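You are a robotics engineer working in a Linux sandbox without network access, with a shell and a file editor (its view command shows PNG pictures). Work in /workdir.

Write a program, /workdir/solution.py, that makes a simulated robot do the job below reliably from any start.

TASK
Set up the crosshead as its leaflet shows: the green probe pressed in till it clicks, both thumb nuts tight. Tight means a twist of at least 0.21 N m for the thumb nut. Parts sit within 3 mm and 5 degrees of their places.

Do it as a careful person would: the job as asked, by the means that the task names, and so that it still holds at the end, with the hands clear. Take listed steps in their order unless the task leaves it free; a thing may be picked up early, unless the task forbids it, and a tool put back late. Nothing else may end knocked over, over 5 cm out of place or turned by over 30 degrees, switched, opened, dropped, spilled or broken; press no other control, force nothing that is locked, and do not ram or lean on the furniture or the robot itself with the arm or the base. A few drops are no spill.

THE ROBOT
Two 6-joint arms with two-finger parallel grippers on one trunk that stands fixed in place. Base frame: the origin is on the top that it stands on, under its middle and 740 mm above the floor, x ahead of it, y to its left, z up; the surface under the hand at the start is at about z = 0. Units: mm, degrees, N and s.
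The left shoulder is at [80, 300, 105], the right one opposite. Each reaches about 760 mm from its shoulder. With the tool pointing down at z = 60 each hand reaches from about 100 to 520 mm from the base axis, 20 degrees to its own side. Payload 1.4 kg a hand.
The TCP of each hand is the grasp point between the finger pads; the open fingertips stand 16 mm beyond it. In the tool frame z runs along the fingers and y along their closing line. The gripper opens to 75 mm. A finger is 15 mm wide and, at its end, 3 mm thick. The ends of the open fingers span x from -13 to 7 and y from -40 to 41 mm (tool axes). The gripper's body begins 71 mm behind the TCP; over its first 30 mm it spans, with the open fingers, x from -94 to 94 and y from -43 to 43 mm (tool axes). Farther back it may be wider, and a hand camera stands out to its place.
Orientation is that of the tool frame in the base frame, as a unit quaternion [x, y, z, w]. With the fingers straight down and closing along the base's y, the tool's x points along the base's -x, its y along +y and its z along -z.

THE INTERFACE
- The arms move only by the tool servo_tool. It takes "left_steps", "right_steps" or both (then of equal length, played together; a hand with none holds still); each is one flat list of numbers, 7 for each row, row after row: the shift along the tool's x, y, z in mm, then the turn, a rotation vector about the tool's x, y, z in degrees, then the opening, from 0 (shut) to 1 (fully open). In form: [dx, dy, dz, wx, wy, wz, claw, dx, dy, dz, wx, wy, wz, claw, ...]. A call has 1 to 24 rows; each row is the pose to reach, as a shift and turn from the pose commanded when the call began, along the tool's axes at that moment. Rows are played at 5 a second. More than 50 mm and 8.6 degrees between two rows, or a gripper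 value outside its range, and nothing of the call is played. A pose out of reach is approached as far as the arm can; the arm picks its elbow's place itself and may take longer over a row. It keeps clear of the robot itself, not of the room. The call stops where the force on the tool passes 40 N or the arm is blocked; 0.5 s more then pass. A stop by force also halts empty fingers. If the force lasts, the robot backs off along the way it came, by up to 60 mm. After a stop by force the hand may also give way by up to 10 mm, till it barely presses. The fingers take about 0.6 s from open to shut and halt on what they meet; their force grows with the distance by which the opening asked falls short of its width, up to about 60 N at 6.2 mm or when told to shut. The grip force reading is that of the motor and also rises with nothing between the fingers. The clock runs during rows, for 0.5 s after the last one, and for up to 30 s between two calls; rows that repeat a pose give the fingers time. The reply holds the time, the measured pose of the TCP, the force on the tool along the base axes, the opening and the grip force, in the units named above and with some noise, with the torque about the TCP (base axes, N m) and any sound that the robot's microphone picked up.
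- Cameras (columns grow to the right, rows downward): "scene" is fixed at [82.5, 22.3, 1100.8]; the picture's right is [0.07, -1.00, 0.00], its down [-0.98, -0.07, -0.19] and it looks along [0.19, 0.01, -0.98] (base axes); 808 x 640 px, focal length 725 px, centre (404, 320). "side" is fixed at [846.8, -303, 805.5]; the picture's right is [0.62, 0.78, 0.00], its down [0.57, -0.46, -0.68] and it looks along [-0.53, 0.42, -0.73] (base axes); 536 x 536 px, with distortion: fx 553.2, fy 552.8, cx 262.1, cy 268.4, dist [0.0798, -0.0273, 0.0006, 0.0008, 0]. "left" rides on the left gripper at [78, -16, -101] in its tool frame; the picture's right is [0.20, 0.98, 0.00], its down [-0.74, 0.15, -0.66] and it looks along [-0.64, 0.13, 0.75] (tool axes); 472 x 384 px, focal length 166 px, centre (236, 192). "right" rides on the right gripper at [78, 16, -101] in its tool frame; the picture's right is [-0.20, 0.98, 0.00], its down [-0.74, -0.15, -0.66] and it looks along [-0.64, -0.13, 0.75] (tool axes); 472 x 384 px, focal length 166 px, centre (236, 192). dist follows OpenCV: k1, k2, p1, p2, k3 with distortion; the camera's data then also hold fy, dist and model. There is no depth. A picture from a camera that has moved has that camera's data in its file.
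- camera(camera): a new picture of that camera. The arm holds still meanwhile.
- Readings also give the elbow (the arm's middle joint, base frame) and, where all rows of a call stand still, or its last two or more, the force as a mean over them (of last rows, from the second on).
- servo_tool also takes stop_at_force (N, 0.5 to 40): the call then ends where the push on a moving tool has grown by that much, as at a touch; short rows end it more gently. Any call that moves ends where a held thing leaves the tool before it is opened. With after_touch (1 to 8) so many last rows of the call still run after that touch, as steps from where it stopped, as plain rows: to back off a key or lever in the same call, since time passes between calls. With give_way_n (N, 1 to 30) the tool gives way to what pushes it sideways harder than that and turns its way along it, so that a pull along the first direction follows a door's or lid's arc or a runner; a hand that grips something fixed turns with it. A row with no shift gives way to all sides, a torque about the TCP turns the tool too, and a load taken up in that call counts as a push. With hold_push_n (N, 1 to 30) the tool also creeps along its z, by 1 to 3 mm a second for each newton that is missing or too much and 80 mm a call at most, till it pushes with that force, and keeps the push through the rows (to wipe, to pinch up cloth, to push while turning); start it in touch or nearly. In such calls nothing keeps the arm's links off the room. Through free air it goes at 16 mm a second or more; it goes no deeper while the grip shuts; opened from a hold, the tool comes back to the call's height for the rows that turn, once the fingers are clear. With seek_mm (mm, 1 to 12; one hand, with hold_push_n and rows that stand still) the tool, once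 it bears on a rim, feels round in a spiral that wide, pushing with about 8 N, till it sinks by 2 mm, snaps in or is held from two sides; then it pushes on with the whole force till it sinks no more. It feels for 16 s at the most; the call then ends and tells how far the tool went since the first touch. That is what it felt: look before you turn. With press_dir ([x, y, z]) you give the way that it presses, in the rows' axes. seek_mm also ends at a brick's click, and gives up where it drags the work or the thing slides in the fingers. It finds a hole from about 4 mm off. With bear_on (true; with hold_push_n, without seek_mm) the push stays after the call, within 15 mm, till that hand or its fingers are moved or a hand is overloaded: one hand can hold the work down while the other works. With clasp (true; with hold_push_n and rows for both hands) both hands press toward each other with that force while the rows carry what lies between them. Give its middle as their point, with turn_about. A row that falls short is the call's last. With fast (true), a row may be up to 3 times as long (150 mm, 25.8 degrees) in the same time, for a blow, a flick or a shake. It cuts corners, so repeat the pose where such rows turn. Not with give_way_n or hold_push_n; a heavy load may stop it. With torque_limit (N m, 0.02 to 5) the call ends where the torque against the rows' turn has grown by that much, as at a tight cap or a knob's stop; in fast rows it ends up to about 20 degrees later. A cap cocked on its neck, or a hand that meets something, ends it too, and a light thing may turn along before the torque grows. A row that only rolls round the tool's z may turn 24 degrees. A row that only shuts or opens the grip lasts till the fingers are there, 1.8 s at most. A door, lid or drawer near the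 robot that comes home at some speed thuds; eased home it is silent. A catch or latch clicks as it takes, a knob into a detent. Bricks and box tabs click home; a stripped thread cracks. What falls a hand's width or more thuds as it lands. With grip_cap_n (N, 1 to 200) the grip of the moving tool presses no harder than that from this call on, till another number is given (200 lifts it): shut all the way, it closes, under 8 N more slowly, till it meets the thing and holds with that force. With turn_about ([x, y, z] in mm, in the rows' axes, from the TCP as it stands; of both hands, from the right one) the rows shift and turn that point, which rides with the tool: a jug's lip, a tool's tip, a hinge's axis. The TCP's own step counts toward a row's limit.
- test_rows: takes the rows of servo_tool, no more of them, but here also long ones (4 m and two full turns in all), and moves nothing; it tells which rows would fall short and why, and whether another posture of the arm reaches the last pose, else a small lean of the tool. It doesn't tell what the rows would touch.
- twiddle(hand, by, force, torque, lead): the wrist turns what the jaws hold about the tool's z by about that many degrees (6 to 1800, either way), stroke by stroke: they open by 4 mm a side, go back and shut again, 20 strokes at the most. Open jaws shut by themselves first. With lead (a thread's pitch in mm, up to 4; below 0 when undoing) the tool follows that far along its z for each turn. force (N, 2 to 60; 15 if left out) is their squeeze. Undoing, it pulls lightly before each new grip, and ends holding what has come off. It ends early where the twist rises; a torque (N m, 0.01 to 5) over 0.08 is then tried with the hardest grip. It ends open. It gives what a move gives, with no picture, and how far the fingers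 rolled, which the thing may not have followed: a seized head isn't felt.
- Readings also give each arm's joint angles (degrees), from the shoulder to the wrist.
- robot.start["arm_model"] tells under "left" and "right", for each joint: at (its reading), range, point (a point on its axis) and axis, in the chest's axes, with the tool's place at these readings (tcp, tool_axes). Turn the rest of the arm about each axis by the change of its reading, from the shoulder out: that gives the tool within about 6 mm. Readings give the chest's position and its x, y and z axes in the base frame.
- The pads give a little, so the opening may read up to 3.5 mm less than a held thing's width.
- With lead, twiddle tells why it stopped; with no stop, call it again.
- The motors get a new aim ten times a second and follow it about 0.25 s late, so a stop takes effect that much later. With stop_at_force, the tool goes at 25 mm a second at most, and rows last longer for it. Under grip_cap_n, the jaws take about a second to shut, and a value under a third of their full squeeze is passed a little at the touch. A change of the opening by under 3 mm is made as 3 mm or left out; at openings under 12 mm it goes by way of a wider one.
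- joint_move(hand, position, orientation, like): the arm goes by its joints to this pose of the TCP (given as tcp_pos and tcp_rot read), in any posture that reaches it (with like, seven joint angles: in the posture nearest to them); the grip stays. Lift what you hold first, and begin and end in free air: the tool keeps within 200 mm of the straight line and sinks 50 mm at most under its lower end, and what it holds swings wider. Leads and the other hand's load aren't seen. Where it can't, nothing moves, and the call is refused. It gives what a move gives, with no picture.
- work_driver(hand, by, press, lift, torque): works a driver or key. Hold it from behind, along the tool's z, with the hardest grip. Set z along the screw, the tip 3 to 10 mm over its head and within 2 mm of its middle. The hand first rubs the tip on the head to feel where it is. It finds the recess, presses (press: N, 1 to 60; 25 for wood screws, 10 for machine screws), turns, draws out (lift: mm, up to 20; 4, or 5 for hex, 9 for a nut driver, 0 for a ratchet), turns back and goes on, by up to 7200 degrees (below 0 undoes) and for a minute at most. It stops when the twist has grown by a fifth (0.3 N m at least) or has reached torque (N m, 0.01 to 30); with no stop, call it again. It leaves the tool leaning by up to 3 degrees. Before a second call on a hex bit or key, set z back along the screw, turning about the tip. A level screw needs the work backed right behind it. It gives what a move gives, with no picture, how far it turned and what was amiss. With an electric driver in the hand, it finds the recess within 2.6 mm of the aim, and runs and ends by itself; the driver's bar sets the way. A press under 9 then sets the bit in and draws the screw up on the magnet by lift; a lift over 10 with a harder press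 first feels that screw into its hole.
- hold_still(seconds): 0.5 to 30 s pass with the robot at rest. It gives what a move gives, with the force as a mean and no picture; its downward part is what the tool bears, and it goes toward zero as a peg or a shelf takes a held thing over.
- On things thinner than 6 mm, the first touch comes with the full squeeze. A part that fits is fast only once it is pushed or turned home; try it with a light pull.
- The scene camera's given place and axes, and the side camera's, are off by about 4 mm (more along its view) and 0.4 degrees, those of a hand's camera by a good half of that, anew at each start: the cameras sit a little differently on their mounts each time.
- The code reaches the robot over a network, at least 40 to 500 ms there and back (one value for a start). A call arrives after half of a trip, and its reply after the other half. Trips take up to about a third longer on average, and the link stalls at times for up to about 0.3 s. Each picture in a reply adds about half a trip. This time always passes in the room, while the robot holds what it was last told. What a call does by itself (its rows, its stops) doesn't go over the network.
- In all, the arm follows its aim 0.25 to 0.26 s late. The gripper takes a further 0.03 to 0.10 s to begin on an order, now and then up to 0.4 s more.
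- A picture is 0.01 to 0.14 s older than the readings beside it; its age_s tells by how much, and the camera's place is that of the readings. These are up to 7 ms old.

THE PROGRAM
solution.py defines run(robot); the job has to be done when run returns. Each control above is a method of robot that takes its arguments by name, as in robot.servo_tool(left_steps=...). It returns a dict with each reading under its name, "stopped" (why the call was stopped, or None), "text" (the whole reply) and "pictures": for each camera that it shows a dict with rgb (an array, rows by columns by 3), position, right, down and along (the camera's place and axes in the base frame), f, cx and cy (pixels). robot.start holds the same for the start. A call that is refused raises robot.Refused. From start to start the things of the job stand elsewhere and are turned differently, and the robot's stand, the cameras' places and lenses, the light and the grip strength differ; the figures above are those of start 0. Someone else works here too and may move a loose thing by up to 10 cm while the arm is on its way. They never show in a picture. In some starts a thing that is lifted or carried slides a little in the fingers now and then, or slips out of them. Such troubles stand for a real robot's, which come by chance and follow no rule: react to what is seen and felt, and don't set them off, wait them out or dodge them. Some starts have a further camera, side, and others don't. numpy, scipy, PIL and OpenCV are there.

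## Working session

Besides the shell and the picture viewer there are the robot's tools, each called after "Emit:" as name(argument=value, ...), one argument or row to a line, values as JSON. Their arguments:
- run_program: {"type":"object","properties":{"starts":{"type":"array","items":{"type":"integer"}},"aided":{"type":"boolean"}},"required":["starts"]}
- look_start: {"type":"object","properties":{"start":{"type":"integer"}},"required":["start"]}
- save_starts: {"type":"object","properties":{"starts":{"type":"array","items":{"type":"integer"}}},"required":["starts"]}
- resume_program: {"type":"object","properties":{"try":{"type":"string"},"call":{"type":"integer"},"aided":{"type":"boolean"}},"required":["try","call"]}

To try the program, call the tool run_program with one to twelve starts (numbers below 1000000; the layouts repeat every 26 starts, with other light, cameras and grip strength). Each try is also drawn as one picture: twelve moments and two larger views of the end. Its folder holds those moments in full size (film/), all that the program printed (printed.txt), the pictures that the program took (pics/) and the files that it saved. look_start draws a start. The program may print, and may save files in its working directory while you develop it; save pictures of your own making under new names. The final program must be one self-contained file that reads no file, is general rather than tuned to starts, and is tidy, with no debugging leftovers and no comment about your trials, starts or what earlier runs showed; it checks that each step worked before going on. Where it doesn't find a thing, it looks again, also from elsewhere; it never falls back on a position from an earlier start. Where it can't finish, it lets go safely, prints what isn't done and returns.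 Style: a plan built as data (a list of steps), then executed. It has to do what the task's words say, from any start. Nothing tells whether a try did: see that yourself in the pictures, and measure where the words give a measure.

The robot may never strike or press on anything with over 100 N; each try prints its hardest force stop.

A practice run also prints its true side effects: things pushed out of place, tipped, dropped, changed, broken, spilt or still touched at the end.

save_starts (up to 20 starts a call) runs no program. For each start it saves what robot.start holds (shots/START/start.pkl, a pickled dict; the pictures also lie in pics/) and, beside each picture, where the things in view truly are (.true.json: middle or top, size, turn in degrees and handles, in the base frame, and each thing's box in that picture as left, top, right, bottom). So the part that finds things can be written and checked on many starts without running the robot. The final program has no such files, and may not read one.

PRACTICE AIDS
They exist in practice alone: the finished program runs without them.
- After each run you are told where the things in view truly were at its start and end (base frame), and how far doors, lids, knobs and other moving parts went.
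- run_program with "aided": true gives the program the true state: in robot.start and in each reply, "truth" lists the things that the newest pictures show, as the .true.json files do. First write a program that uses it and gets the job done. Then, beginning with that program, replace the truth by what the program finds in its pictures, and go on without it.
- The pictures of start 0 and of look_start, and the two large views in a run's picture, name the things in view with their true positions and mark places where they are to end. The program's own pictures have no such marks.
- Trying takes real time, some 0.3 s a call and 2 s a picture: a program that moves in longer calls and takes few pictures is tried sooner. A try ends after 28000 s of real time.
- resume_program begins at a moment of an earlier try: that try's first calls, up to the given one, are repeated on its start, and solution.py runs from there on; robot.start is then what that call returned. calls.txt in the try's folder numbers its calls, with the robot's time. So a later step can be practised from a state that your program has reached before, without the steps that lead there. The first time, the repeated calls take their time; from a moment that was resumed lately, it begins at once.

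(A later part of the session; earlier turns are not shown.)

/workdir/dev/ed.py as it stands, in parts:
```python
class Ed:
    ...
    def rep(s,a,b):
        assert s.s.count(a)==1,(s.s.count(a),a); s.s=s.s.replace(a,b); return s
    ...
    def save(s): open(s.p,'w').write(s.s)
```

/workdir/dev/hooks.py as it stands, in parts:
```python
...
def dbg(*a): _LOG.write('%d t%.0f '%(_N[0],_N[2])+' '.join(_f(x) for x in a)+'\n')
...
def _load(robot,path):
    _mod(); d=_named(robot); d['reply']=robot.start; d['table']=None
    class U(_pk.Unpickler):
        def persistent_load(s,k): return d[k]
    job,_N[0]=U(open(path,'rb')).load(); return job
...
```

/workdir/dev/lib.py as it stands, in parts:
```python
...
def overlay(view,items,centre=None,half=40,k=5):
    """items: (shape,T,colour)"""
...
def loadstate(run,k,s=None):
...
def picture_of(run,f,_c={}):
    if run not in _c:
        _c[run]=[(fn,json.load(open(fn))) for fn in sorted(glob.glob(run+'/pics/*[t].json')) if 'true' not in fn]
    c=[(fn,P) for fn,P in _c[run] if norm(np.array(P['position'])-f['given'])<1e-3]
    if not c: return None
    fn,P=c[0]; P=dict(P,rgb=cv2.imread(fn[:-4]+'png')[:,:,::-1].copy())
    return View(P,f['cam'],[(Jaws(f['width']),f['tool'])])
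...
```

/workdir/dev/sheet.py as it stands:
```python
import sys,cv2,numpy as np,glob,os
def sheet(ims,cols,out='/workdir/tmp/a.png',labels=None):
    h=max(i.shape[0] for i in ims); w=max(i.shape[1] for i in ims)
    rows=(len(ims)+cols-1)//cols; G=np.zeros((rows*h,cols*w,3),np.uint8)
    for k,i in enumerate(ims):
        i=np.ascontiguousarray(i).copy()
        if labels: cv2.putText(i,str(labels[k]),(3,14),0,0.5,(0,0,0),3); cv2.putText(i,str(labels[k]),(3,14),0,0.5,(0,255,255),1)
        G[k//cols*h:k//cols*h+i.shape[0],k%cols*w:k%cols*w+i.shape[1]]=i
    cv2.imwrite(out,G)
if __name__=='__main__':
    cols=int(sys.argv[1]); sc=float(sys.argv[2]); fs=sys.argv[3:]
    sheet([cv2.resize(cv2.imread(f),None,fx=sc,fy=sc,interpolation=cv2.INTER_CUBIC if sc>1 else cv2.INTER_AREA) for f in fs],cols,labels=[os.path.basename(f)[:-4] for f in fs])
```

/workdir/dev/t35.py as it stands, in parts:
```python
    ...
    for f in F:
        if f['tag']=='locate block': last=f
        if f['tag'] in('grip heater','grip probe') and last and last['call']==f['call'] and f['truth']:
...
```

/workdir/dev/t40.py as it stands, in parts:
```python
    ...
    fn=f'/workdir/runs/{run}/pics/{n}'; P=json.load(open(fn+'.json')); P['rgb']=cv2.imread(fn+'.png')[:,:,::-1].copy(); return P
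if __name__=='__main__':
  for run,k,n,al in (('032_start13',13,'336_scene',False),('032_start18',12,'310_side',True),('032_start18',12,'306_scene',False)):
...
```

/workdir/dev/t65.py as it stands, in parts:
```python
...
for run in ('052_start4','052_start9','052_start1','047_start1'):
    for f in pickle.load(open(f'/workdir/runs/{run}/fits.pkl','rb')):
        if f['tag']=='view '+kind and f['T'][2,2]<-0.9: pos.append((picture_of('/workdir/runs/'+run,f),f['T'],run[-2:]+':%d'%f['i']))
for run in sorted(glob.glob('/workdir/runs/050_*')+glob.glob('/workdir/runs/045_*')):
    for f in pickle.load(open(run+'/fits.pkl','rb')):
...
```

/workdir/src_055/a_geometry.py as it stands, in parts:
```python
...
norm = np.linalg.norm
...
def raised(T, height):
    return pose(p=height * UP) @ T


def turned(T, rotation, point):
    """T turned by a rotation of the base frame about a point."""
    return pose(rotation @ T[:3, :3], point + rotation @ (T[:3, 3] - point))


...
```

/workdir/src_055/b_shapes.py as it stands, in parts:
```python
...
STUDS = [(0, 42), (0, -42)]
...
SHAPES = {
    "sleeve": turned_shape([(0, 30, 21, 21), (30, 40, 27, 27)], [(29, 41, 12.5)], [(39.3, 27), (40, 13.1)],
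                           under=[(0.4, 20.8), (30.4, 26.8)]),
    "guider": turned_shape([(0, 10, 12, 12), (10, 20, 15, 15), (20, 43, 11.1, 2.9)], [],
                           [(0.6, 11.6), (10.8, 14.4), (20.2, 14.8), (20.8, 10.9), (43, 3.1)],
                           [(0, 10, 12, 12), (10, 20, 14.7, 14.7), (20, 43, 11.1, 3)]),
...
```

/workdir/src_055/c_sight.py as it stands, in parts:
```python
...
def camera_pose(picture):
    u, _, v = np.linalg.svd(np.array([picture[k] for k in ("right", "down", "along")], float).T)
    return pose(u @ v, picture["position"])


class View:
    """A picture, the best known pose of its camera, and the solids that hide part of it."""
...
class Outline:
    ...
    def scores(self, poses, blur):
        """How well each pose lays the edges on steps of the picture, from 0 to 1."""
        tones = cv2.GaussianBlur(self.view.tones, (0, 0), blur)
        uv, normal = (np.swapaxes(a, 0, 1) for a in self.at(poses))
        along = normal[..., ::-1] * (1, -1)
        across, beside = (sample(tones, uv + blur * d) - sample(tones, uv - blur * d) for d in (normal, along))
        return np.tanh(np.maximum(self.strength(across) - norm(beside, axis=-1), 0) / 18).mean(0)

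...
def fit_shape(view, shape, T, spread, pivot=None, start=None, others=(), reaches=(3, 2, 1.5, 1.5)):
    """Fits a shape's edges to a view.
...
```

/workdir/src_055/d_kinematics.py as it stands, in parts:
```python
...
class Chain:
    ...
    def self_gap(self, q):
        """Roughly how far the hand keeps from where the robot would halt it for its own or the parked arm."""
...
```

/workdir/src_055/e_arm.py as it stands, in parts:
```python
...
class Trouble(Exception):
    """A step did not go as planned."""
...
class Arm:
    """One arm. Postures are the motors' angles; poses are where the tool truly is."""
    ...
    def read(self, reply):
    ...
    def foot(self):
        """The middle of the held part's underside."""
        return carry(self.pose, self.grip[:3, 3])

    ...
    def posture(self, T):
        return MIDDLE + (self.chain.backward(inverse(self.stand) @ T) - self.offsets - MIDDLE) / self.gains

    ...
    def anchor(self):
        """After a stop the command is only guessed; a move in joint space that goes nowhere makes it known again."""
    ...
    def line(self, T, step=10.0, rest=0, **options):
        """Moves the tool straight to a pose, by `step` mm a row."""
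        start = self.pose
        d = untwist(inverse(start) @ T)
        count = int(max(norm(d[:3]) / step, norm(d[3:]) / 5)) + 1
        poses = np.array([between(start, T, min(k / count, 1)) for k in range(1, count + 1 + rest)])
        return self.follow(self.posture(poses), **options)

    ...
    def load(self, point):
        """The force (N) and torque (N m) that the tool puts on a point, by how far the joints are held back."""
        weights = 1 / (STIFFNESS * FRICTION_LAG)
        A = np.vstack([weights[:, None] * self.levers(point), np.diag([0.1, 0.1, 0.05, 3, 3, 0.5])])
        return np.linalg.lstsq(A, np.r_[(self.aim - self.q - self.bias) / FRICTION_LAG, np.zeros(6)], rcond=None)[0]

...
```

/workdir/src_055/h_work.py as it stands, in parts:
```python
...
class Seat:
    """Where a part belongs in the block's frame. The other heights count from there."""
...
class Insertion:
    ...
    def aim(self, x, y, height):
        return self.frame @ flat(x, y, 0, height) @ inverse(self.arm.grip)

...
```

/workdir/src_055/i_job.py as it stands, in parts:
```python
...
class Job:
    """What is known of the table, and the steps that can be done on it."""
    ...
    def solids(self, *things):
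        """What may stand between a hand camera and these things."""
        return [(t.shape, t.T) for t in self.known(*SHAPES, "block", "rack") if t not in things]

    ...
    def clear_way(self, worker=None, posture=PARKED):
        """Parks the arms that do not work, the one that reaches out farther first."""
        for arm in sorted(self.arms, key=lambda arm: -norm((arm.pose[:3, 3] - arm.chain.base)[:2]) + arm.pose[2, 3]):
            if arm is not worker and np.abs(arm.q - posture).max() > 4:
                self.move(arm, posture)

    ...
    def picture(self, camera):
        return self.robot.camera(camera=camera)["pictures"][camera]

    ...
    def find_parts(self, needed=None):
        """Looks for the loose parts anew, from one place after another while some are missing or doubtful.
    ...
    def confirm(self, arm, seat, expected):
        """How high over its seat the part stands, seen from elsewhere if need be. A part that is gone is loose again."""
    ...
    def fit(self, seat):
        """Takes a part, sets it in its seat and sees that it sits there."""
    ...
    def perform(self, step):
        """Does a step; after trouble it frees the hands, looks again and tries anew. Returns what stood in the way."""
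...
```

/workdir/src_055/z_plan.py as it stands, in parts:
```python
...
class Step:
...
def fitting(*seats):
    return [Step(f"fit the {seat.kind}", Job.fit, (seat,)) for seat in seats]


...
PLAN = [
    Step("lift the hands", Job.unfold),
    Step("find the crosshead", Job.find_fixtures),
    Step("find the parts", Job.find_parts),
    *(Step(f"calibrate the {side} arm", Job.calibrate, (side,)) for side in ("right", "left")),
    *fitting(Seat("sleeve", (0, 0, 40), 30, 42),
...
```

```bash
cd /workdir; P=runs/056_start222/pics; python dev/sheet.py 4 0.9 $P/479_scene.png $P/487_left.png $P/489_left.png $P/496_scene.png $P/509_right.png $P/532_right.png $P/555_right.png $P/689_right.png
```

```text
(no output)
```

View /workdir/tmp/a.png

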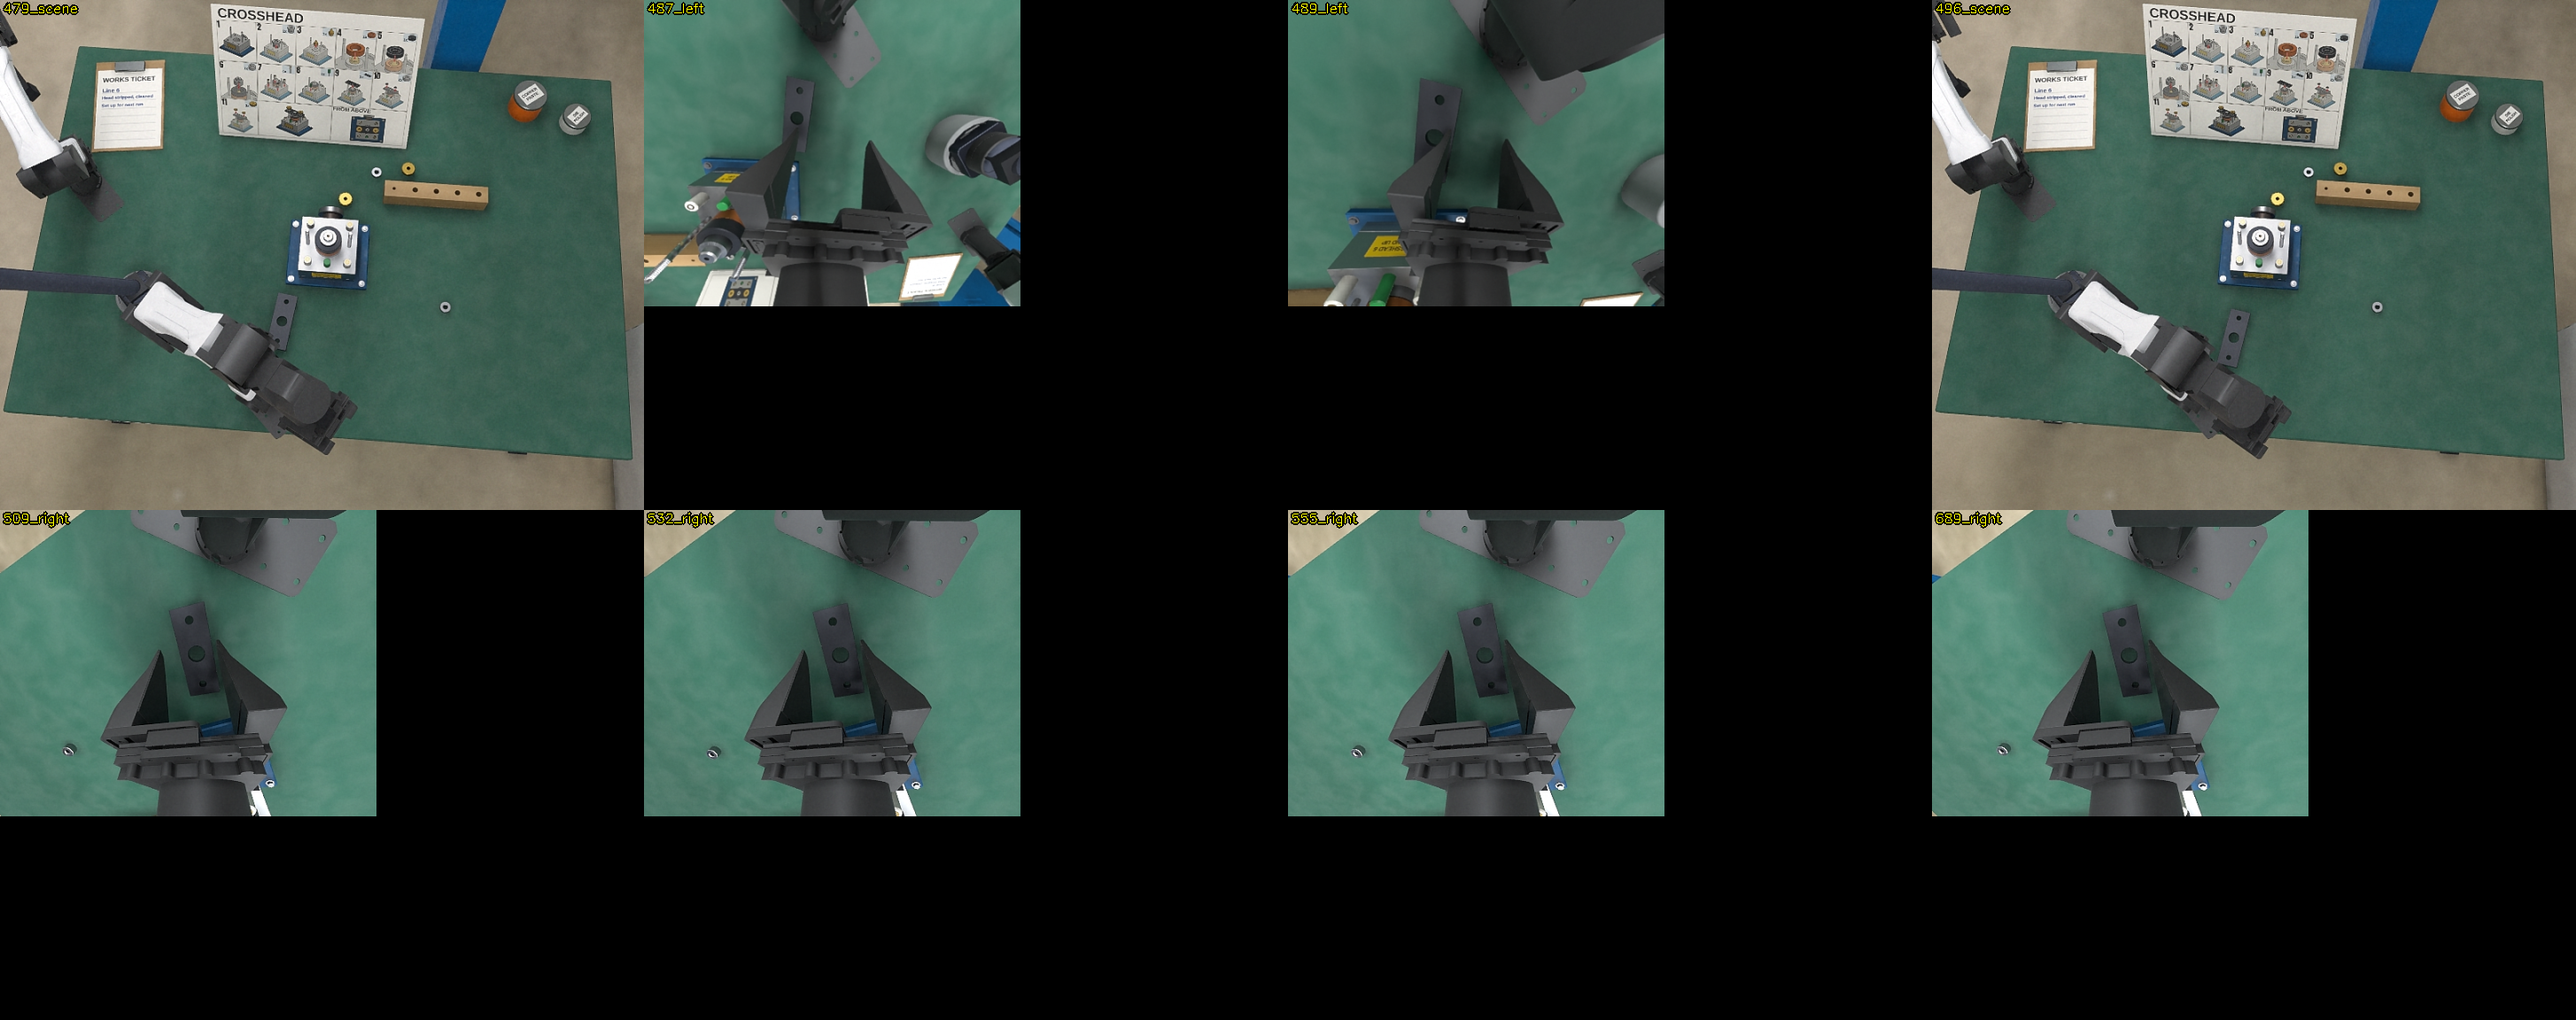

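```bash
cd /workdir; cat dev/lib.py; cat dev/hooks.py; cat src/c_sight.py
```

```text
import glob as _g, sys as _s
_s.path.insert(0,'/workdir/dev')
for _f in sorted(_g.glob('/workdir/src/*.py')): exec(compile(open(_f).read(),_f,'exec'))
def dbg(*a): pass
def dbg_fit(*a): pass
import pickle, json, os, glob, time
from sheet import sheet
from x1 import truth, start, loadlog, loadpics
np.set_printoptions(precision=2,suppress=True,linewidth=200)
def overlay(view,items,centre=None,half=40,k=5):
    """items: (shape,T,colour)"""
    c=view.project(carry(items[0][1],UP*items[0][0].height/2)) if centre is None else centre
    M=np.array([[k,0,k*(half-c[0])],[0,k,k*(half-c[1])]],float)
    im=cv2.warpAffine((255*(np.clip(view.rgb,0,255)/255)**.75).astype(np.uint8)[:,:,::-1].copy(),M,(int(2*half*k),int(2*half*k)),flags=cv2.INTER_CUBIC)
    for sh,T,col in items:
        o=Outline(view,sh,T,[(a,b) for a,b,_ in items if b is not T])
        if len(o.points):
            for p in o.at(T)[0]@M[:,:2].T+M[:,2]: cv2.circle(im,tuple(np.round(p*4).astype(int)),5,col,-1,cv2.LINE_AA,2)
    return im
def loadstate(run,k,s=None):
    import re
    s=int(re.search(r'start(\d+)',run).group(1)) if s is None else s
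    import types
    class R: pass
    try: R.start=start(s)
    except Exception: R.start=None
    R.Refused=Exception
    R.test_rows=staticmethod(lambda **k:{'text':''})
    d=dict(SHAPES,BLOCK=BLOCK,RACK=RACK,POST=POST,LEAFLET=LEAFLET,ARM_BASE=ARM_BASE,robot=R,reply=R.start,table=None)
    G=globals()
    class U(pickle.Unpickler):
        def persistent_load(s,k): return d[k]
        def find_class(s,m,n): return G[n] if n in G and n in('Job','Arm','Thing','Chain','Sighting','Seat','Shape','Hold','Step') else super().find_class(m,n)
    return U(open(f'/workdir/runs/{run}/state_{k}.pkl','rb')).load()[0]
def picture_of(run,f,_c={}):
    if run not in _c:
        _c[run]=[(fn,json.load(open(fn))) for fn in sorted(glob.glob(run+'/pics/*[t].json')) if 'true' not in fn]
    c=[(fn,P) for fn,P in _c[run] if norm(np.array(P['position'])-f['given'])<1e-3]
    if not c: return None
    fn,P=c[0]; P=dict(P,rgb=cv2.imread(fn[:-4]+'png')[:,:,::-1].copy())
    return View(P,f['cam'],[(Jaws(f['width']),f['tool'])])
def angle(a, b): return float(np.degrees(np.arctan2(norm(np.cross(a, b)), a @ b)))
import time as _t, pickle as _pk, traceback as _tb
np.set_printoptions(precision=2,suppress=True,linewidth=220)
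_LOG=open('log.txt','w',buffering=1); _N=[0,0,0.]; _T0=_t.time(); _FITS=[]
def _f(a):
    if isinstance(a,(float,np.floating)): return '%.2f'%a
    if isinstance(a,list): return '['+' '.join(_f(x) for x in a)+']'
    return str(a)
def dbg(*a): _LOG.write('%d t%.0f '%(_N[0],_N[2])+' '.join(_f(x) for x in a)+'\n')
def dbg_fit(tag,view,shape,fit,others):
    _N[1]+=1; dbg('#%d'%_N[1],tag,'agree %.2f n %d'%(fit.agreement,fit.count))
    c=view.project(carry(fit.T,shape.middle+(UP*0 if shape is not BLOCK else UP*0))); d=norm(view.T[:3,3]-carry(fit.T,shape.middle)); half=float(np.clip(1.3*shape.reach*view.focal[0]/d,28,130)); k=160/half
    M=np.array([[k,0,k*(half-c[0])],[0,k,k*(half-c[1])]],float)
    im=cv2.warpAffine((255*(np.clip(view.rgb,0,255)/255)**.8).astype(np.uint8)[:,:,::-1].copy(),M,(320,320),flags=cv2.INTER_CUBIC)
    o=Outline(view,shape,fit.T,others)
    if len(o.points):
        for p in o.at(fit.T)[0]@M[:,:2].T+M[:,2]: cv2.circle(im,tuple(np.round(p*4).astype(int)),4,(0,0,255),-1,cv2.LINE_AA,2)
    cv2.putText(im,'%s %.2f'%(tag,fit.agreement),(3,314),0,.5,(0,255,255),1); cv2.imwrite('f%03d.jpg'%_N[1],im,[cv2.IMWRITE_JPEG_QUALITY,92])
    _FITS.append(dict(truth=_TR.get('now'),given=view.given,i=_N[1],call=_N[0],tag=tag,cam=view.T.copy(),T=fit.T.copy(),tool=view.hiders[0][1] if view.hiders else None,width=2*view.hiders[0][0].half if view.hiders else None,agree=fit.agreement))
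_TR={}
_KEYS={'stopped','text','pictures','truth'}
class _Robot:
    def __init__(s,r): s._r=r; s.start=r.start; s.Refused=r.Refused
    def __getattr__(s,n):
        f=getattr(s._r,n)
        def g(**k):
            r=f(**k); _N[0]+=1; _N[2]=r.get('clock',_N[2])
            if r.get('stopped'): dbg('STOPPED',r['stopped'])
            for key in r:
                if key not in _KEYS and key not in s.start and not any(w in key for w in ('mean force','joints allow','taken','stopped in','stops so far')) and n!='test_rows': dbg('KEY',n,key,str(r[key])[:200])
            if 'truth' in r and r.get('pictures'):
                _TR['now']=r['truth']
                for t in r['truth']:
                    old=[o for o in _TR.setdefault(t['name'],[]) if norm(np.subtract(o[:3],t['centre']))<2.5 and abs(o[3]-t['tilt'])<3]
                    if not old:
                        _TR[t['name']].append([*t['centre'],t['tilt']])
                        if _N[0]>3: dbg('TRUTH',t['name'],np.array(t['centre']),t['tilt'])
            return r
        return g
import sys as _sys, types as _ty
def _named(robot): return dict(SHAPES,BLOCK=BLOCK,RACK=RACK,POST=POST,LEAFLET=LEAFLET,ARM_BASE=ARM_BASE,robot=robot)
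def _mod(): m=_ty.ModuleType(__name__); m.__dict__.update(globals()); _sys.modules[__name__]=m
def _dump(job,name):
    _mod(); ids={id(v):k for k,v in _named(job.robot).items()}
    ids.update({id(a.reply):'reply' for a in job.arms})
    if job.table: ids[id(job.table)]='table'; ids[id(job.first_view)]='table'
    class P(_pk.Pickler):
        def persistent_id(s,o): return ids.get(id(o))
    P(open('state_%s.pkl'%name,'wb')).dump((job,_N[0])); dbg('STATE',name,'call',_N[0])
def _load(robot,path):
    _mod(); d=_named(robot); d['reply']=robot.start; d['table']=None
    class U(_pk.Unpickler):
        def persistent_load(s,k): return d[k]
    job,_N[0]=U(open(path,'rb')).load(); return job
_perform=Job.perform
def _perf(job,step):
    _dump(job,[i for i,x in enumerate(PLAN) if x is step][0]); return _perform(job,step)
Job.perform=_perf
_run=run
def run(robot):
    try: globals().get('devrun',_run)(_Robot(robot))
    except Exception: dbg(_tb.format_exc()); print(_tb.format_exc()[-400:])
    finally: _pk.dump(_FITS,open('fits.pkl','wb')); dbg('END real %.0f'%(_t.time()-_T0))
_vinit=View.__init__
def _vi(s,p,*a): _vinit(s,p,*a); s.given=np.array(p['position'])
View.__init__=_vi
_cal=Arm.calibrate
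def _c(arm,*a): _cal(arm,*a); arm.sightings[-1].lag=arm.aim-arm.q; arm.sightings[-1].held=arm.held and arm.held.kind
Arm.calibrate=_c
# ---------------------------------------------------------------- pictures


def sample(image, uv, mode=cv2.INTER_LINEAR):
    """The image's values at an array of pixel positions."""
    shape = uv.shape[:-1]
    uv = uv.reshape(-1, 2).astype(np.float32)
    grid = np.resize(uv, (len(uv) // 1024 + 1, 1024, 2))
    values = cv2.remap(image, grid, None, mode, borderMode=cv2.BORDER_REPLICATE)
    return values.reshape((-1,) + image.shape[2:])[:len(uv)].reshape(shape + image.shape[2:])


def camera_pose(picture):
    u, _, v = np.linalg.svd(np.array([picture[k] for k in ("right", "down", "along")], float).T)
    return pose(u @ v, picture["position"])


class View:
    """A picture, the best known pose of its camera, and the solids that hide part of it."""

    def __init__(self, picture, T, hiders=()):
        self.T, self.hiders = T, list(hiders)
        self.focal = np.array([picture["f"], picture.get("fy", picture["f"])])
        self.centre = np.array([picture["cx"], picture["cy"]]) - 0.5
        rgb = np.asarray(picture["rgb"], np.float32)
        if picture.get("dist") is not None:
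            K = np.array([[self.focal[0], 0, self.centre[0]], [0, self.focal[1], self.centre[1]], [0, 0, 1]])
            rgb = cv2.undistort(rgb, K, np.array(picture["dist"], float))
        self.rgb = cv2.GaussianBlur(rgb, (0, 0), 0.6)
        r, g, b = np.moveaxis(self.rgb, -1, 0)
        self.tones = np.dstack([(r + g + b) / 3, 1.3 * (r - g), 0.6 * (r + g) - 1.2 * b])
        self.size = np.array(rgb.shape[1::-1])

    def pixels(self, points):
        """Pixel positions of points of the camera's frame."""
        return self.centre + self.focal * points[..., :2] / np.maximum(points[..., 2:], 1)

    def project(self, points):
        return self.pixels(carry(inverse(self.T), points))

    def inside(self, uv, border=3):
        return ((uv > border) & (uv < self.size - 1 - border)).all(-1)

    def on_level(self, uv, z):
        """Where the rays through pixels meet a level plane."""
        rays = np.concatenate([(uv - self.centre) / self.focal, np.ones_like(uv[..., :1])], -1) @ self.T[:3, :3].T
        return self.T[:3, 3] + rays * (z - self.T[2, 3]) / np.minimum(rays[..., 2:], -1e-3)

    def hidden(self, points, solids, margin):
        """Which points of the base frame lie behind one of the solids, given as (shape, pose)."""
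        eye = self.T[:3, 3]
        rays, length = unit(eye - points), norm(eye - points, axis=1)
        found = np.zeros(len(points), bool)
        for shape, T in solids:
            middle, reach = carry(T, shape.middle), shape.reach + max(margin, 0)
            along = ((middle - points) * rays).sum(1)
            near = (norm(middle - points - along[:, None] * rays, axis=1) < reach) & (along > -reach) & ~found
            if near.any():
                s = along[near, None] + np.arange(-reach, reach, 2.0)
                d = shape.distance(carry(inverse(T), points[near, None] + s[..., None] * rays[near, None]))
                found[near] = ((d < np.minimum(margin, s / 3 - 0.7)) & (s > 0) & (s < length[near, None] - 20)).any(1)
        return found


@dataclass
class Fit:
    """Where a shape and its pivot were seen, and how well its edges agreed with the picture."""

    T: np.ndarray
    pivot: np.ndarray
    agreement: float
    count: int
    information: np.ndarray


class Outline:
    """The edges of a shape that a view should show if the shape stood near a pose."""

    def __init__(self, view, shape, T, others=()):
        points, tangents, contrasts = shape.edges(carry(inverse(T), view.T[:3, 3]))
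        placed = carry(T, points)
        seen = view.inside(view.project(placed)) & ~view.hidden(placed, [(shape, T)], -0.3)
        seen &= ~view.hidden(placed, [*view.hiders, *others], 1.5)
        self.view, self.points, self.tangents, self.contrasts = view, points[seen], tangents[seen], contrasts[seen]

    def at(self, T):
        """Pixel positions and normals of the edges, for one pose of the shape or many."""
        M = inverse(self.view.T) @ T
        R = np.swapaxes(M[..., :3, :3], -1, -2)
        points = self.points @ R + M[..., None, :3, 3]
        uv = self.view.pixels(points)
        along = unit(self.view.pixels(points + 0.1 * self.tangents @ R) - uv)
        return uv, np.stack([-along[..., 1], along[..., 0]], -1)

    def strength(self, step):
        """Edge strength of steps in tone across the edges (first axis: the edges)."""
        contrast = self.contrasts.reshape((-1,) + (1,) * (step.ndim - 2))
        return np.where(contrast == 0, norm(step, axis=-1), contrast * step[..., 0])

    def scores(self, poses, blur):
        """How well each pose lays the edges on steps of the picture, from 0 to 1."""
        tones = cv2.GaussianBlur(self.view.tones, (0, 0), blur)
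        uv, normal = (np.swapaxes(a, 0, 1) for a in self.at(poses))
        along = normal[..., ::-1] * (1, -1)
        across, beside = (sample(tones, uv + blur * d) - sample(tones, uv - blur * d) for d in (normal, along))
        return np.tanh(np.maximum(self.strength(across) - norm(beside, axis=-1), 0) / 18).mean(0)

    def measure(self, T, reach):
        """For each edge point the offset of the nearest clear step, and whether there is one."""
        uv, normal = self.at(T)
        s = np.arange(-reach - 1, reach + 1.01, 0.5)
        tones = sample(self.view.tones, uv[:, None] + normal[:, None] * s[:, None], cv2.INTER_CUBIC)
        g, s = self.strength(tones[:, 2:] - tones[:, :-2]), s[2:-2]
        before, peak, after = g[:, :-2], g[:, 1:-1], g[:, 2:]
        merit = np.where((peak >= before) & (peak > after), np.minimum(peak, 12 + 0.3 * peak), 0)
        i, k = np.arange(len(g)), (merit * np.exp(-(s / reach) ** 2)).argmax(1)
        before, peak, after = before[i, k], peak[i, k], after[i, k]
        offset = s[k] + 0.25 * np.clip((before - after) / np.minimum(before - 2 * peak + after, -1e-6), -1, 1)
        return uv + normal * offset[:, None], normal, np.where(merit[i, k] > 4, np.minimum(peak / 15, 1), 0)


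def fit_shape(view, shape, T, spread, pivot=None, start=None, others=(), reaches=(3, 2, 1.5, 1.5)):
    """Fits a shape's edges to a view.

    The shape is expected at T, give or take `spread` along and about the axes of `pivot`.
    """
    pivot = T if pivot is None else pivot
    tail, spread = inverse(pivot) @ T, np.maximum(spread, 1e-3)
    x = np.zeros(6) if start is None else untwist(inverse(pivot) @ start @ inverse(tail))
    outline = Outline(view, shape, pivot @ twist(x) @ tail, others)
    if len(outline.points) < 12:
        return Fit(T, pivot, 0.0, 0, np.zeros((6, 6)))
    for reach in reaches:
        target, normal, weight = outline.measure(pivot @ twist(x) @ tail, reach)
        for scale in (reach / 2, reach / 3, reach / 4):
            poses = np.array([pivot @ twist(x + d) @ tail for d in np.vstack([np.zeros(6), 0.01 * np.eye(6)])])
            errors = ((outline.at(poses)[0] - target) * normal).sum(-1)
            error, J = errors[0], (errors[1:] - errors[0]).T / 0.01
            w = weight / (1 + (error / scale) ** 2) ** 2
            information = J.T @ (w[:, None] * J)
            x = x - np.linalg.solve(information + np.diag(spread ** -2.0), J.T @ (w * error) + x / spread ** 2)
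    agreement = float(np.mean(np.sqrt(weight) * (np.abs(error) < 0.7)))
    return Fit(pivot @ twist(x) @ tail, pivot @ twist(x), agreement, len(error), information)


def shifts(T, span, step, yaws=(0,), plane=np.eye(4)):
    """Poses round T, shifted along the x and y axes of a plane."""
    offsets = np.arange(-span, span + 0.1, step)
    turns = pose(about(2, np.array(yaws, float)) @ T[:3, :3], T[:3, 3])
    return (pose(p=lattice(offsets, offsets, [0]) @ plane[:3, :3].T)[:, None] @ turns).reshape(-1, 4, 4)


def search_shape(view, shape, T, spread, guesses, blur=1.2, tries=3, **options):
    """Fits a shape from the best few of many guessed poses."""
    outline = Outline(view, shape, T, options.get("others", ()))
    if len(outline.points) < 12:
        return Fit(T, T, 0.0, 0, np.zeros((6, 6)))
    scores, middles = outline.scores(guesses, blur), view.project(guesses[:, :3, 3])
    fits = []
    for _ in range(tries):
        best = scores.argmax()
        fits.append(fit_shape(view, shape, T, spread, start=guesses[best], **options))
        scores[norm(middles - middles[best], axis=1) < 2.5 * blur] = -1
    return max(fits, key=lambda f: f.agreement * min(1, f.count / (0.7 * len(outline.points))))
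```

```bash
cd /workdir; cat > dev/t70.py <<'E'
exec(open('/workdir/dev/lib.py').read())
from multiprocessing import Pool
COL=[Seat("collar",(x,y,131),19,30) for x,y in STUDS]
def one(run):
    out=[]
    try: fits=pickle.load(open(run+'/fits.pkl','rb')); job=loadstate(os.path.basename(run),19)
    except Exception as e: return []
    n=0
    for i,f in enumerate(fits):
        if f['tag'] in('inspect plate','inspect collar') and fits[i-1]['tag']=='locate block' and fits[i-1]['agree']>.5:
            view=picture_of(run,f)
            if view is None: continue
            block=fits[i-1]['T']
            if f['tag']=='inspect collar': n=1+int(norm((f['T'][:3,3]-COL[1].frame(block)[:3,3])[:2])<15)
            else: n=0
            for k,seat in enumerate(COL):
                frame=seat.frame(block); shape=SHAPES['collar']
                hiders=job.solids(job.seated[seat])
                fs=[fit_shape(view,shape,raised(frame,h),np.array([0.4,0.4,1.5,0.3,0.3,0.5]),others=hiders) for h in np.arange(0,22,3.)]
                hs=np.array([x.T[2,3]-frame[2,3] for x in fs])
                b=np.argmax([x.agreement for x in fs]-0.12*(np.abs(hs)>3))
                d=norm(view.T[:3,3]-frame[:3,3])
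                im=overlay(view,[(shape,fs[b].T,(0,0,255))],half=24,k=4)
                cv2.putText(im,'%d %.2f h%.0f'%(k<n,fs[b].agreement,hs[b]),(3,14),0,.5,(0,255,255),1)
                out.append((k<n,fs[b].agreement,fs[b].count,hs[b],fs[0].agreement,d,os.path.basename(run),f['i'],im))
    return out
if __name__=='__main__':
    runs=sorted(glob.glob('/workdir/runs/050_*')+glob.glob('/workdir/runs/057_*')+glob.glob('/workdir/runs/049_*'))
    with Pool(8) as p: R=[r for o in p.map(one,runs) for r in o]
    for present in (True,False):
        rs=sorted([r for r in R if r[0]==present],key=lambda r:r[1])
        print(present,len(rs)); print(' '.join('%.2f/%d/%.0f'%(r[1],r[2],r[3]) for r in rs))
    pos=sorted([r for r in R if r[0] and r[2]],key=lambda r:r[1])[:16]; neg=sorted([r for r in R if not r[0]],key=lambda r:-r[1])[:16]
    ims=[r[-1] for r in pos+neg]
    cv2.imwrite('/workdir/tmp/a.png',np.vstack([np.hstack(ims[i:i+8]) for i in range(0,32,8)]))
E
nproc; OMP_NUM_THREADS=1 python dev/t70.py
```

```text
2
True 42
0.00/0/0 0.00/0/0 0.51/47/0 0.64/47/0 0.66/48/1 0.68/53/-1 0.73/49/1 0.79/48/0 0.81/47/1 0.81/47/-0 0.81/48/0 0.81/48/1 0.81/48/0 0.81/48/0 0.81/48/1 0.81/49/-1 0.82/49/0 0.82/49/-0 0.83/48/-0 0.83/49/0 0.84/49/0 0.84/49/1 0.85/54/2 0.85/48/0 0.85/48/-0 0.86/50/0 0.87/54/-0 0.87/49/0 0.88/49/1 0.88/49/0 0.89/52/0 0.89/48/-0 0.91/45/0 0.92/48/0 0.92/49/-0 0.94/47/-0 0.94/48/1 0.94/49/-0 0.95/47/-0 0.95/45/2 0.96/48/0 0.97/48/1
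False 42
0.00/46/-0 0.02/47/0 0.04/47/-0 0.04/48/-0 0.06/50/0 0.11/50/3 0.11/50/0 0.11/53/3 0.14/47/1 0.16/49/1 0.16/48/1 0.17/52/2 0.20/46/-0 0.20/55/3 0.20/47/1 0.22/47/1 0.23/64/21 0.23/64/8 0.25/48/0 0.25/48/-1 0.26/48/0 0.26/61/9 0.27/47/-1 0.27/48/-0 0.27/48/0 0.27/47/-1 0.27/47/-1 0.28/48/0 0.28/48/0 0.29/49/3 0.29/49/-0 0.32/49/0 0.34/49/2 0.34/48/-1 0.36/64/9 0.37/49/-1 0.38/48/-2 0.38/48/3 0.38/64/9 0.39/64/19 0.48/64/11 0.50/51/7
```

View /workdir/tmp/a.png

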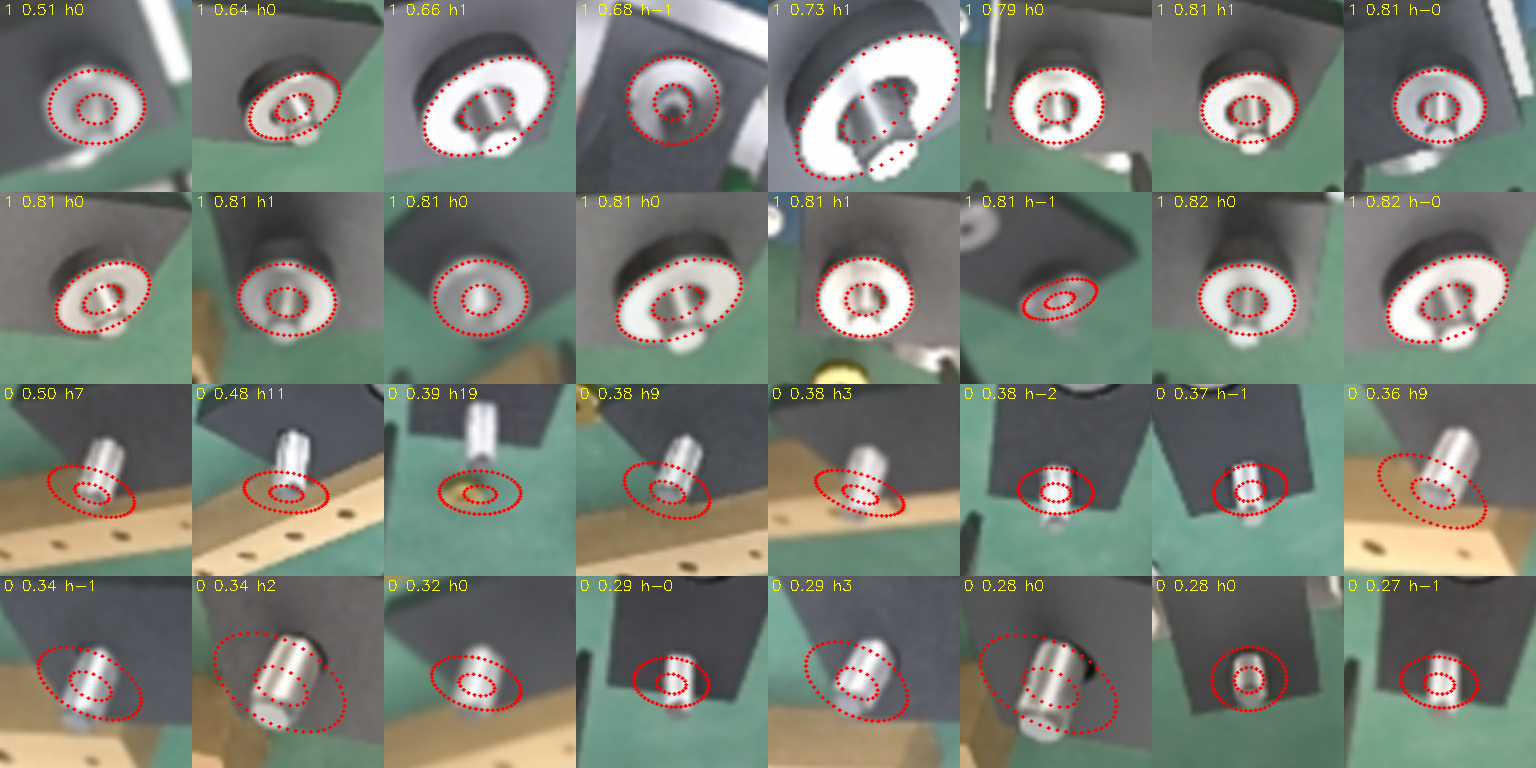

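```bash
cd /workdir; cat > /tmp/e.py <<'E'
from ed import Ed
e=Ed('h_')
e.rep('''    rest: float = 0.0  # where it comes to rest before it is pressed or screwed home
''','''    rest: float = 0.0  # where it comes to rest before it is pressed or screwed home
    drop: float = 0.0  # where it is let go, if a push would tip what it rests on
''')
e.rep('''            before = self.foot[2]
            if seat.rest + 1 < before < seat.entry - 3.5:
                stride = min(2 * (seat.entry - before), 20)
                arm.line(self.aim(*self.foot[:2], max(before - stride, seat.rest - 3)), 4, free=False)
''','''            before = self.foot[2]
            if before < 2 * seat.drop and seat.drop:
                break
            if seat.rest + 1 < before < seat.entry - 3.5:
                stride = min(2 * (seat.entry - before), 20)
                arm.line(self.aim(*self.foot[:2], max(before - stride, seat.drop or seat.rest - 3)), 4, free=False)
''')
e.save()
e=Ed('g_')
e.rep('''    for failed in arm.failures:
        alike = (poses[..., :3, :3] * failed[:3, :3]).sum((-1, -2)) > 2.8
        costs += 6 * (alike & (norm(poses[..., :3, 3] - failed[:3, 3], axis=-1) < 70))
    return costs
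''','''    failures = sum(((poses[..., :3, :3] * T[:3, :3]).sum((-1, -2)) > 2.8) & (norm(poses[..., :3, 3] - T[:3, 3], axis=-1) < 70)
                   for T in arm.failures)
    return np.where((failures > 1) & (poses[..., 2, 3] < 45), np.inf, costs + 6 * failures)
''')
e.rep('''    """What it costs to work at tool poses and come to them from above; infinite where it cannot be done."""
''','''    """What it costs to work at tool poses and come to them from above; infinite where it cannot be done.

    Poses like those that went wrong cost more, and on the table they are given up after the second time.
    """
''')
e.save()
e=Ed('i_')
e.rep('''        if np.isinf(cost):
            self.doubts.append(thing)
''','''        if np.isinf(cost):
            for arm in self.arms:
                arm.failures.clear()
            self.doubts.append(thing)
''')
e.rep('''        best = np.argmax([fit.agreement for fit in fits] - 0.12 * (np.abs(heights - expected) > 3))
''','''        scores = [fit.agreement for fit in fits] - 0.12 * (np.abs(heights - expected) > 3)
        best = scores.argmax()
''')
e.rep('''        return fits[best].agreement, heights[best]
''','''        return scores[best] if seat.kind == "collar" else fits[best].agreement, heights[best]
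''')
e.rep('''        if agreement < 0.38:
''','''        if agreement < (0.45 if seat.kind == "collar" else 0.38):
''')
e.rep('''        if (height := self.confirm(arm, seat, seat.rest)) > seat.rest + 3.5:
            self.seated.pop(seat).T = raised(seat.frame(self.block.T), height)
            raise Trouble(f"the {seat.kind} stands too high")
        thing.fixed, self.turned[seat] = True, 0
''','''        self.check(seat)
        self.turned[seat] = 0

    def check(self, seat):
        """Sees with the nearer hand's camera that a part sits in its seat; one that does not is loose again."""
        thing, frame = self.seated[seat], seat.frame(self.block.T)
        arm = min(self.arms, key=lambda arm: norm((arm.pose - frame)[:3, 3]))
        height = self.confirm(arm, seat, seat.rest)
        thing.fixed = height < seat.rest + 3.5
        if not thing.fixed:
            self.seated.pop(seat).T = raised(frame, height)
            raise Trouble(f"the {seat.kind} stands too high")
''')
e.save()
e=Ed('z_')
e.rep('''NUTS = [''','''COLLARS = [Seat("collar", (x, y, 131), 19, 30, drop=4) for x, y in STUDS]
NUTS = [''')
e.rep('''    *fitting(Seat("plate", (0, 0, 121), 29, 40),
             *(Seat("collar", (x, y, 131), 19, 30) for x, y in STUDS)),
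    *(step for nut in NUTS for step in (*fitting(nut), Step("run the nut down", Job.run_down, (nut,)))),
''','''    *fitting(Seat("plate", (0, 0, 121), 29, 40), *COLLARS),
    *(step for collar, nut in zip(COLLARS, NUTS) for step in (
        Step("check the collar", Job.check, (collar,)), *fitting(nut), Step("run the nut down", Job.run_down, (nut,)))),
''')
e.save()
E
cd dev; PYTHONPATH=.:$PYTHONPATH python /tmp/e.py; cd ..; grep -n "height" src/b_shapes.py | head; sed -n 1,60p src/f_survey.py
```

```text
36:        self.height = max(s[3] for s in (*self.cones, *self.boxes))
37:        self.middle, self.reach = UP * self.height / 2, np.hypot(self.radius, self.height / 2)
60:        for z, r in self.under if eye[2] - self.height < 0.4 * np.hypot(eye[0], eye[1]) else ():
# ---------------------------------------------------------------- finding things by their colours

TABLE_COLOUR = np.array([0.66, 1.0, 0.83], np.float32)
BACKDROPS = ("table", "ground", "dim")
STANDING, LEANING = np.eye(4), pose(about(1, 36))


def ramp(x, low, high):
    return np.clip((x - low) / (high - low), 0, 1)


def colour_maps(view, covered=()):
    """How much each pixel looks like each material; spheres in `covered` blank out the arms."""
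    r, g, b = np.moveaxis(view.rgb, -1, 0)
    table = (g > 1.25 * r) & (g > 1.05 * b) & (g < 2 * r)
    glare = ramp(np.minimum(r, g), 205, 235) * ramp(b / (r + 1), 0.97, 0.88)
    typical = np.median(view.rgb[table], 0) if table.any() else 100 * TABLE_COLOUR
    r, g, b = np.moveaxis(view.rgb / typical * TABLE_COLOUR + 0.02, -1, 0)
    grey = (r + g + b) / 3
    solid, warm, blue = ramp(r / g, 0.74, 0.86), ramp(b / r, 0.9, 0.76), ramp(b / g, 1.15, 1.35)
    green = ramp(b / g, 0.76, 0.68) * ramp(r / g, 0.76, 0.66)
    plain = solid * (1 - warm) * (1 - blue)
    brightest = cv2.dilate(grey, np.ones((7, 7)))
    maps = {"solid": solid, "warm": np.maximum(warm * solid, glare), "blue": blue, "green": green,
            "table": (1 - solid) * (1 - blue) * (1 - green), "cold": 1 - warm * ramp(grey, 0.5, 1),
            "steel": plain * ramp(grey, 0.6, 0.9), "black": solid * (1 - warm) * ramp(grey, 1.5, 1.2),
            "white": solid * ramp(b / r, 0.6, 0.72) * ramp(grey, 0.9, 1.2),
            "hole": ramp(grey / brightest, 0.85, 0.6), "shade": ramp(grey / brightest, 0.9, 0.75),
            "face": ramp(grey / brightest, 0.55, 0.75)}
    maps["dim"], maps["ground"] = 1 - maps["white"], maps["table"] + 0.8 * blue
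    seen = np.ones(grey.shape, np.float32)
    for x, y, z, radius in covered:
        point = carry(inverse(view.T), (x, y, z))
        if point[2] > radius:
            cv2.circle(seen, np.round(view.pixels(point)).astype(int), int(radius * view.focal[0] / point[2]), 0, -1)
    seen[[0, -1]] = seen[:, [0, -1]] = 0
    return {name: (m * seen + 0.5 * (1 - seen) * (name in BACKDROPS)).astype(np.float32) for name, m in maps.items()}


def circles(z, *radii):
    return np.vstack([r * spokes(12) + z * UP for r in radii])


def border(z, a, b):
    return np.vstack([lattice((-a, a), np.linspace(-b, b, 5), [z]), lattice(np.linspace(-a, a, 5), (-b, b), [z])])


@dataclass
class Look:
    """How a thing looks when it rests in one way: zones of (material, points, share expected)."""

    kind: str
    zones: list
    rest: np.ndarray = field(default_factory=lambda: STANDING)
    yaws: tuple = (0,)
    stride: float = 1.2


LOOKS = [
    Look("sleeve", [("steel", circles(40, 17, 24), 1), ("ground", circles(40, 32), 0.7), ("hole", circles(30, 1), 0.7)]),
```

```bash
cd /workdir; cat > dev/e12.py <<'E'
def _first(job,run):
    import glob,json
    f=sorted(glob.glob('/workdir/runs/%s/pics/*_scene.png'%run))[1]
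    P=json.load(open(f[:-3]+'json')); P['rgb']=cv2.imread(f)[:,:,::-1].copy(); job.first_view=View(P,camera_pose(P))
_settle=Arm.settle
def _s(arm,T,*a,**k):
    try: _settle(arm,T,*a,**k)
    except Trouble:
        dbg('HELD',arm.q,arm.posture(T)-arm.q,arm.aim-arm.q,'gap',arm.chain.self_gap(arm.q),arm.chain.self_gap(arm.posture(T)),arm.force,arm.reply['text'][:600]); raise
Arm.settle=_s
def devrun(robot):
    run='057_start222'
    job=_load(robot,'/workdir/runs/%s/state_16.pkl'%run); _first(job,'056_start222'); job.doubts=[]
    job.seated={next(s.arguments[0] for s in PLAN if s.arguments and isinstance(s.arguments[0],Seat) and s.arguments[0].place==k.place):v for k,v in job.seated.items()}
    job.turned={}
    for a in job.arms: a.read(robot.start); a.guessing=True; a.opening=a.width; a.anchor()
    job.find_parts('plate')
    for k in range(16,21): dbg('RESULT',k,job.perform(PLAN[k]))
    job.clear_way(); job.picture('scene')
E
python dev/build.py dev/e12.py; sed -n 440,452p runs/056_start222/calls.txt; sed -n 30,60p src/b_shapes.py
```

```text
2329 lines
440 529.5 s servo_tool
441 535.0 s servo_tool
442 536.3 s servo_tool
443 536.4 s camera
444 538.8 s servo_tool
445 538.9 s camera
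446 540.1 s servo_tool
447 542.0 s servo_tool
448 547.5 s servo_tool
449 549.4 s servo_tool
450 554.4 s servo_tool
451 554.5 s camera
452 555.4 s test_rows
                edges.append((z * UP + half * out + s * along, along + 0 * s, contrast))
        self.points = np.vstack([e[0] for e in edges])
        self.tangents = np.vstack([e[1] for e in edges])
        self.contrasts = np.concatenate([np.full(len(e[0]), e[2]) for e in edges])
        self.radius = max([np.hypot(c[0], c[1]) + max(c[4:]) for c in self.cones]
                          + [np.hypot(abs(b[0]) + b[4], abs(b[1]) + b[5]) for b in self.boxes])
        self.height = max(s[3] for s in (*self.cones, *self.boxes))
        self.middle, self.reach = UP * self.height / 2, np.hypot(self.radius, self.height / 2)
        self.pieces = [np.vstack([(x, y, z0) + r0 * spokes(8), (x, y, z1) + r1 * spokes(8)])
                       for x, y, z0, z1, r0, r1 in self.cones]
        self.pieces += [lattice(x + np.linspace(-a, a, 7), (y - b, y, y + b), (z0, z1)) for x, y, z0, z1, a, b in self.boxes]
        self.hull = np.vstack(self.pieces)

    def distance(self, points):
        """How far points of the shape's frame lie outside it."""
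        x, y, z = np.moveaxis(points, -1, 0)
        d = np.full(x.shape, 1e3)
        for cx, cy, z0, z1, r0, r1 in self.cones:
            r = r0 + (r1 - r0) * np.clip((z - z0) / (z1 - z0), 0, 1)
            d = np.minimum(d, corner(np.hypot(x - cx, y - cy) - r, np.maximum(z0 - z, z - z1)))
        for cx, cy, z0, z1, a, b in self.boxes:
            side = corner(np.abs(x - cx) - a, np.abs(y - cy) - b)
            d = np.minimum(d, corner(side, np.maximum(z0 - z, z - z1)))
        for cx, cy, z0, z1, r in self.bores:
            d = np.maximum(d, -np.maximum(np.hypot(x - cx, y - cy) - r, np.maximum(z0 - z, z - z1)))
        return d

    def edges(self, eye):
        """Edge points, their tangents and contrasts, as seen from a point of the shape's frame."""
        points, tangents = [self.points], [self.tangents]
        for z, r in self.under if eye[2] - self.height < 0.4 * np.hypot(eye[0], eye[1]) else ():
```

Emit:
resume_program(
  try="056_start222",
  call=450,
  aided=true,
)

```text
start 222: the program ran to its end; ended at 1748 s after 810 calls; force stops 1, the hardest at 40 N; side effects: none; picture: runs/058_start222/film.png
truly, at the start (base frame, mm): flow sleeve middle [295.0, -17.0, 20.0], turned 119.0 degrees; brass guider middle [432.0, -279.0, 22.0], turned 151.0 degrees; melt ring middle [415.0, -56.0, 8.0], turned 131.0 degrees; die carrier middle [175.0, -89.0, 11.0], turned 118.0 degrees; nosed die middle [275.0, 85.0, 13.0], turned -7.0 degrees; clamp plate middle [188.0, -228.0, 5.0], turned -141.0 degrees; thrust collar middle [462.0, -423.0, 5.0], turned 121.0 degrees; thrust collar middle [559.0, -103.0, 5.0], turned 36.0 degrees; cartridge heater middle [482.0, -263.0, 29.0], turned 32.0 degrees; cartridge heater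 middle [350.0, -311.0, 29.0], turned -4.0 degrees; cartridge heater middle [567.0, -364.0, 29.0], turned 95.0 degrees; cartridge heater middle [765.0, -161.0, 29.0], turned 108.0 degrees; thumb nut middle [463.0, -107.0, 7.0], turned 41.0 degrees; thumb nut middle [616.0, -143.0, 7.0], turned -91.0 degrees; heat probe middle [548.0, -166.0, 45.0], turned -45.0 degrees; tooling clipboard middle [244.0, 392.0, 6.0], turned -38.0 degrees
truly, at the end (base frame, mm): flow sleeve middle [354.0, -176.0, 60.0], turned 24.0 degrees; brass guider middle [354.0, -176.0, 90.0], turned 98.0 degrees; melt ring middle [354.0, -176.0, 88.0], turned 7.0 degrees; die carrier middle [354.0, -175.0, 101.0], turned 35.0 degrees; nosed die middle [354.0, -174.0, 117.0], turned -83.0 degrees; clamp plate middle [197.0, -283.0, 5.0], turned -144.0 degrees; thrust collar middle [324.0, -147.0, 75.0], turned 168.0 degrees; thrust collar middle [384.0, -207.0, 75.0], turned -22.0 degrees; cartridge heater middle [411.0, -177.0, 61.0], turned 57.0 degrees; cartridge heater middle [354.0, -121.0, 61.0], turned 61.0 degrees; cartridge heater middle [297.0, -177.0, 61.0], turned 140.0 degrees; cartridge heater middle [354.0, -233.0, 61.0], turned -107.0 degrees; thumb nut middle [324.0, -147.0, 154.0], turned 68.0 degrees; thumb nut middle [616.0, -143.0, 7.0], turned -91.0 degrees; heat probe middle [324.0, -207.0, 69.0], turned -10.0 degrees
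```

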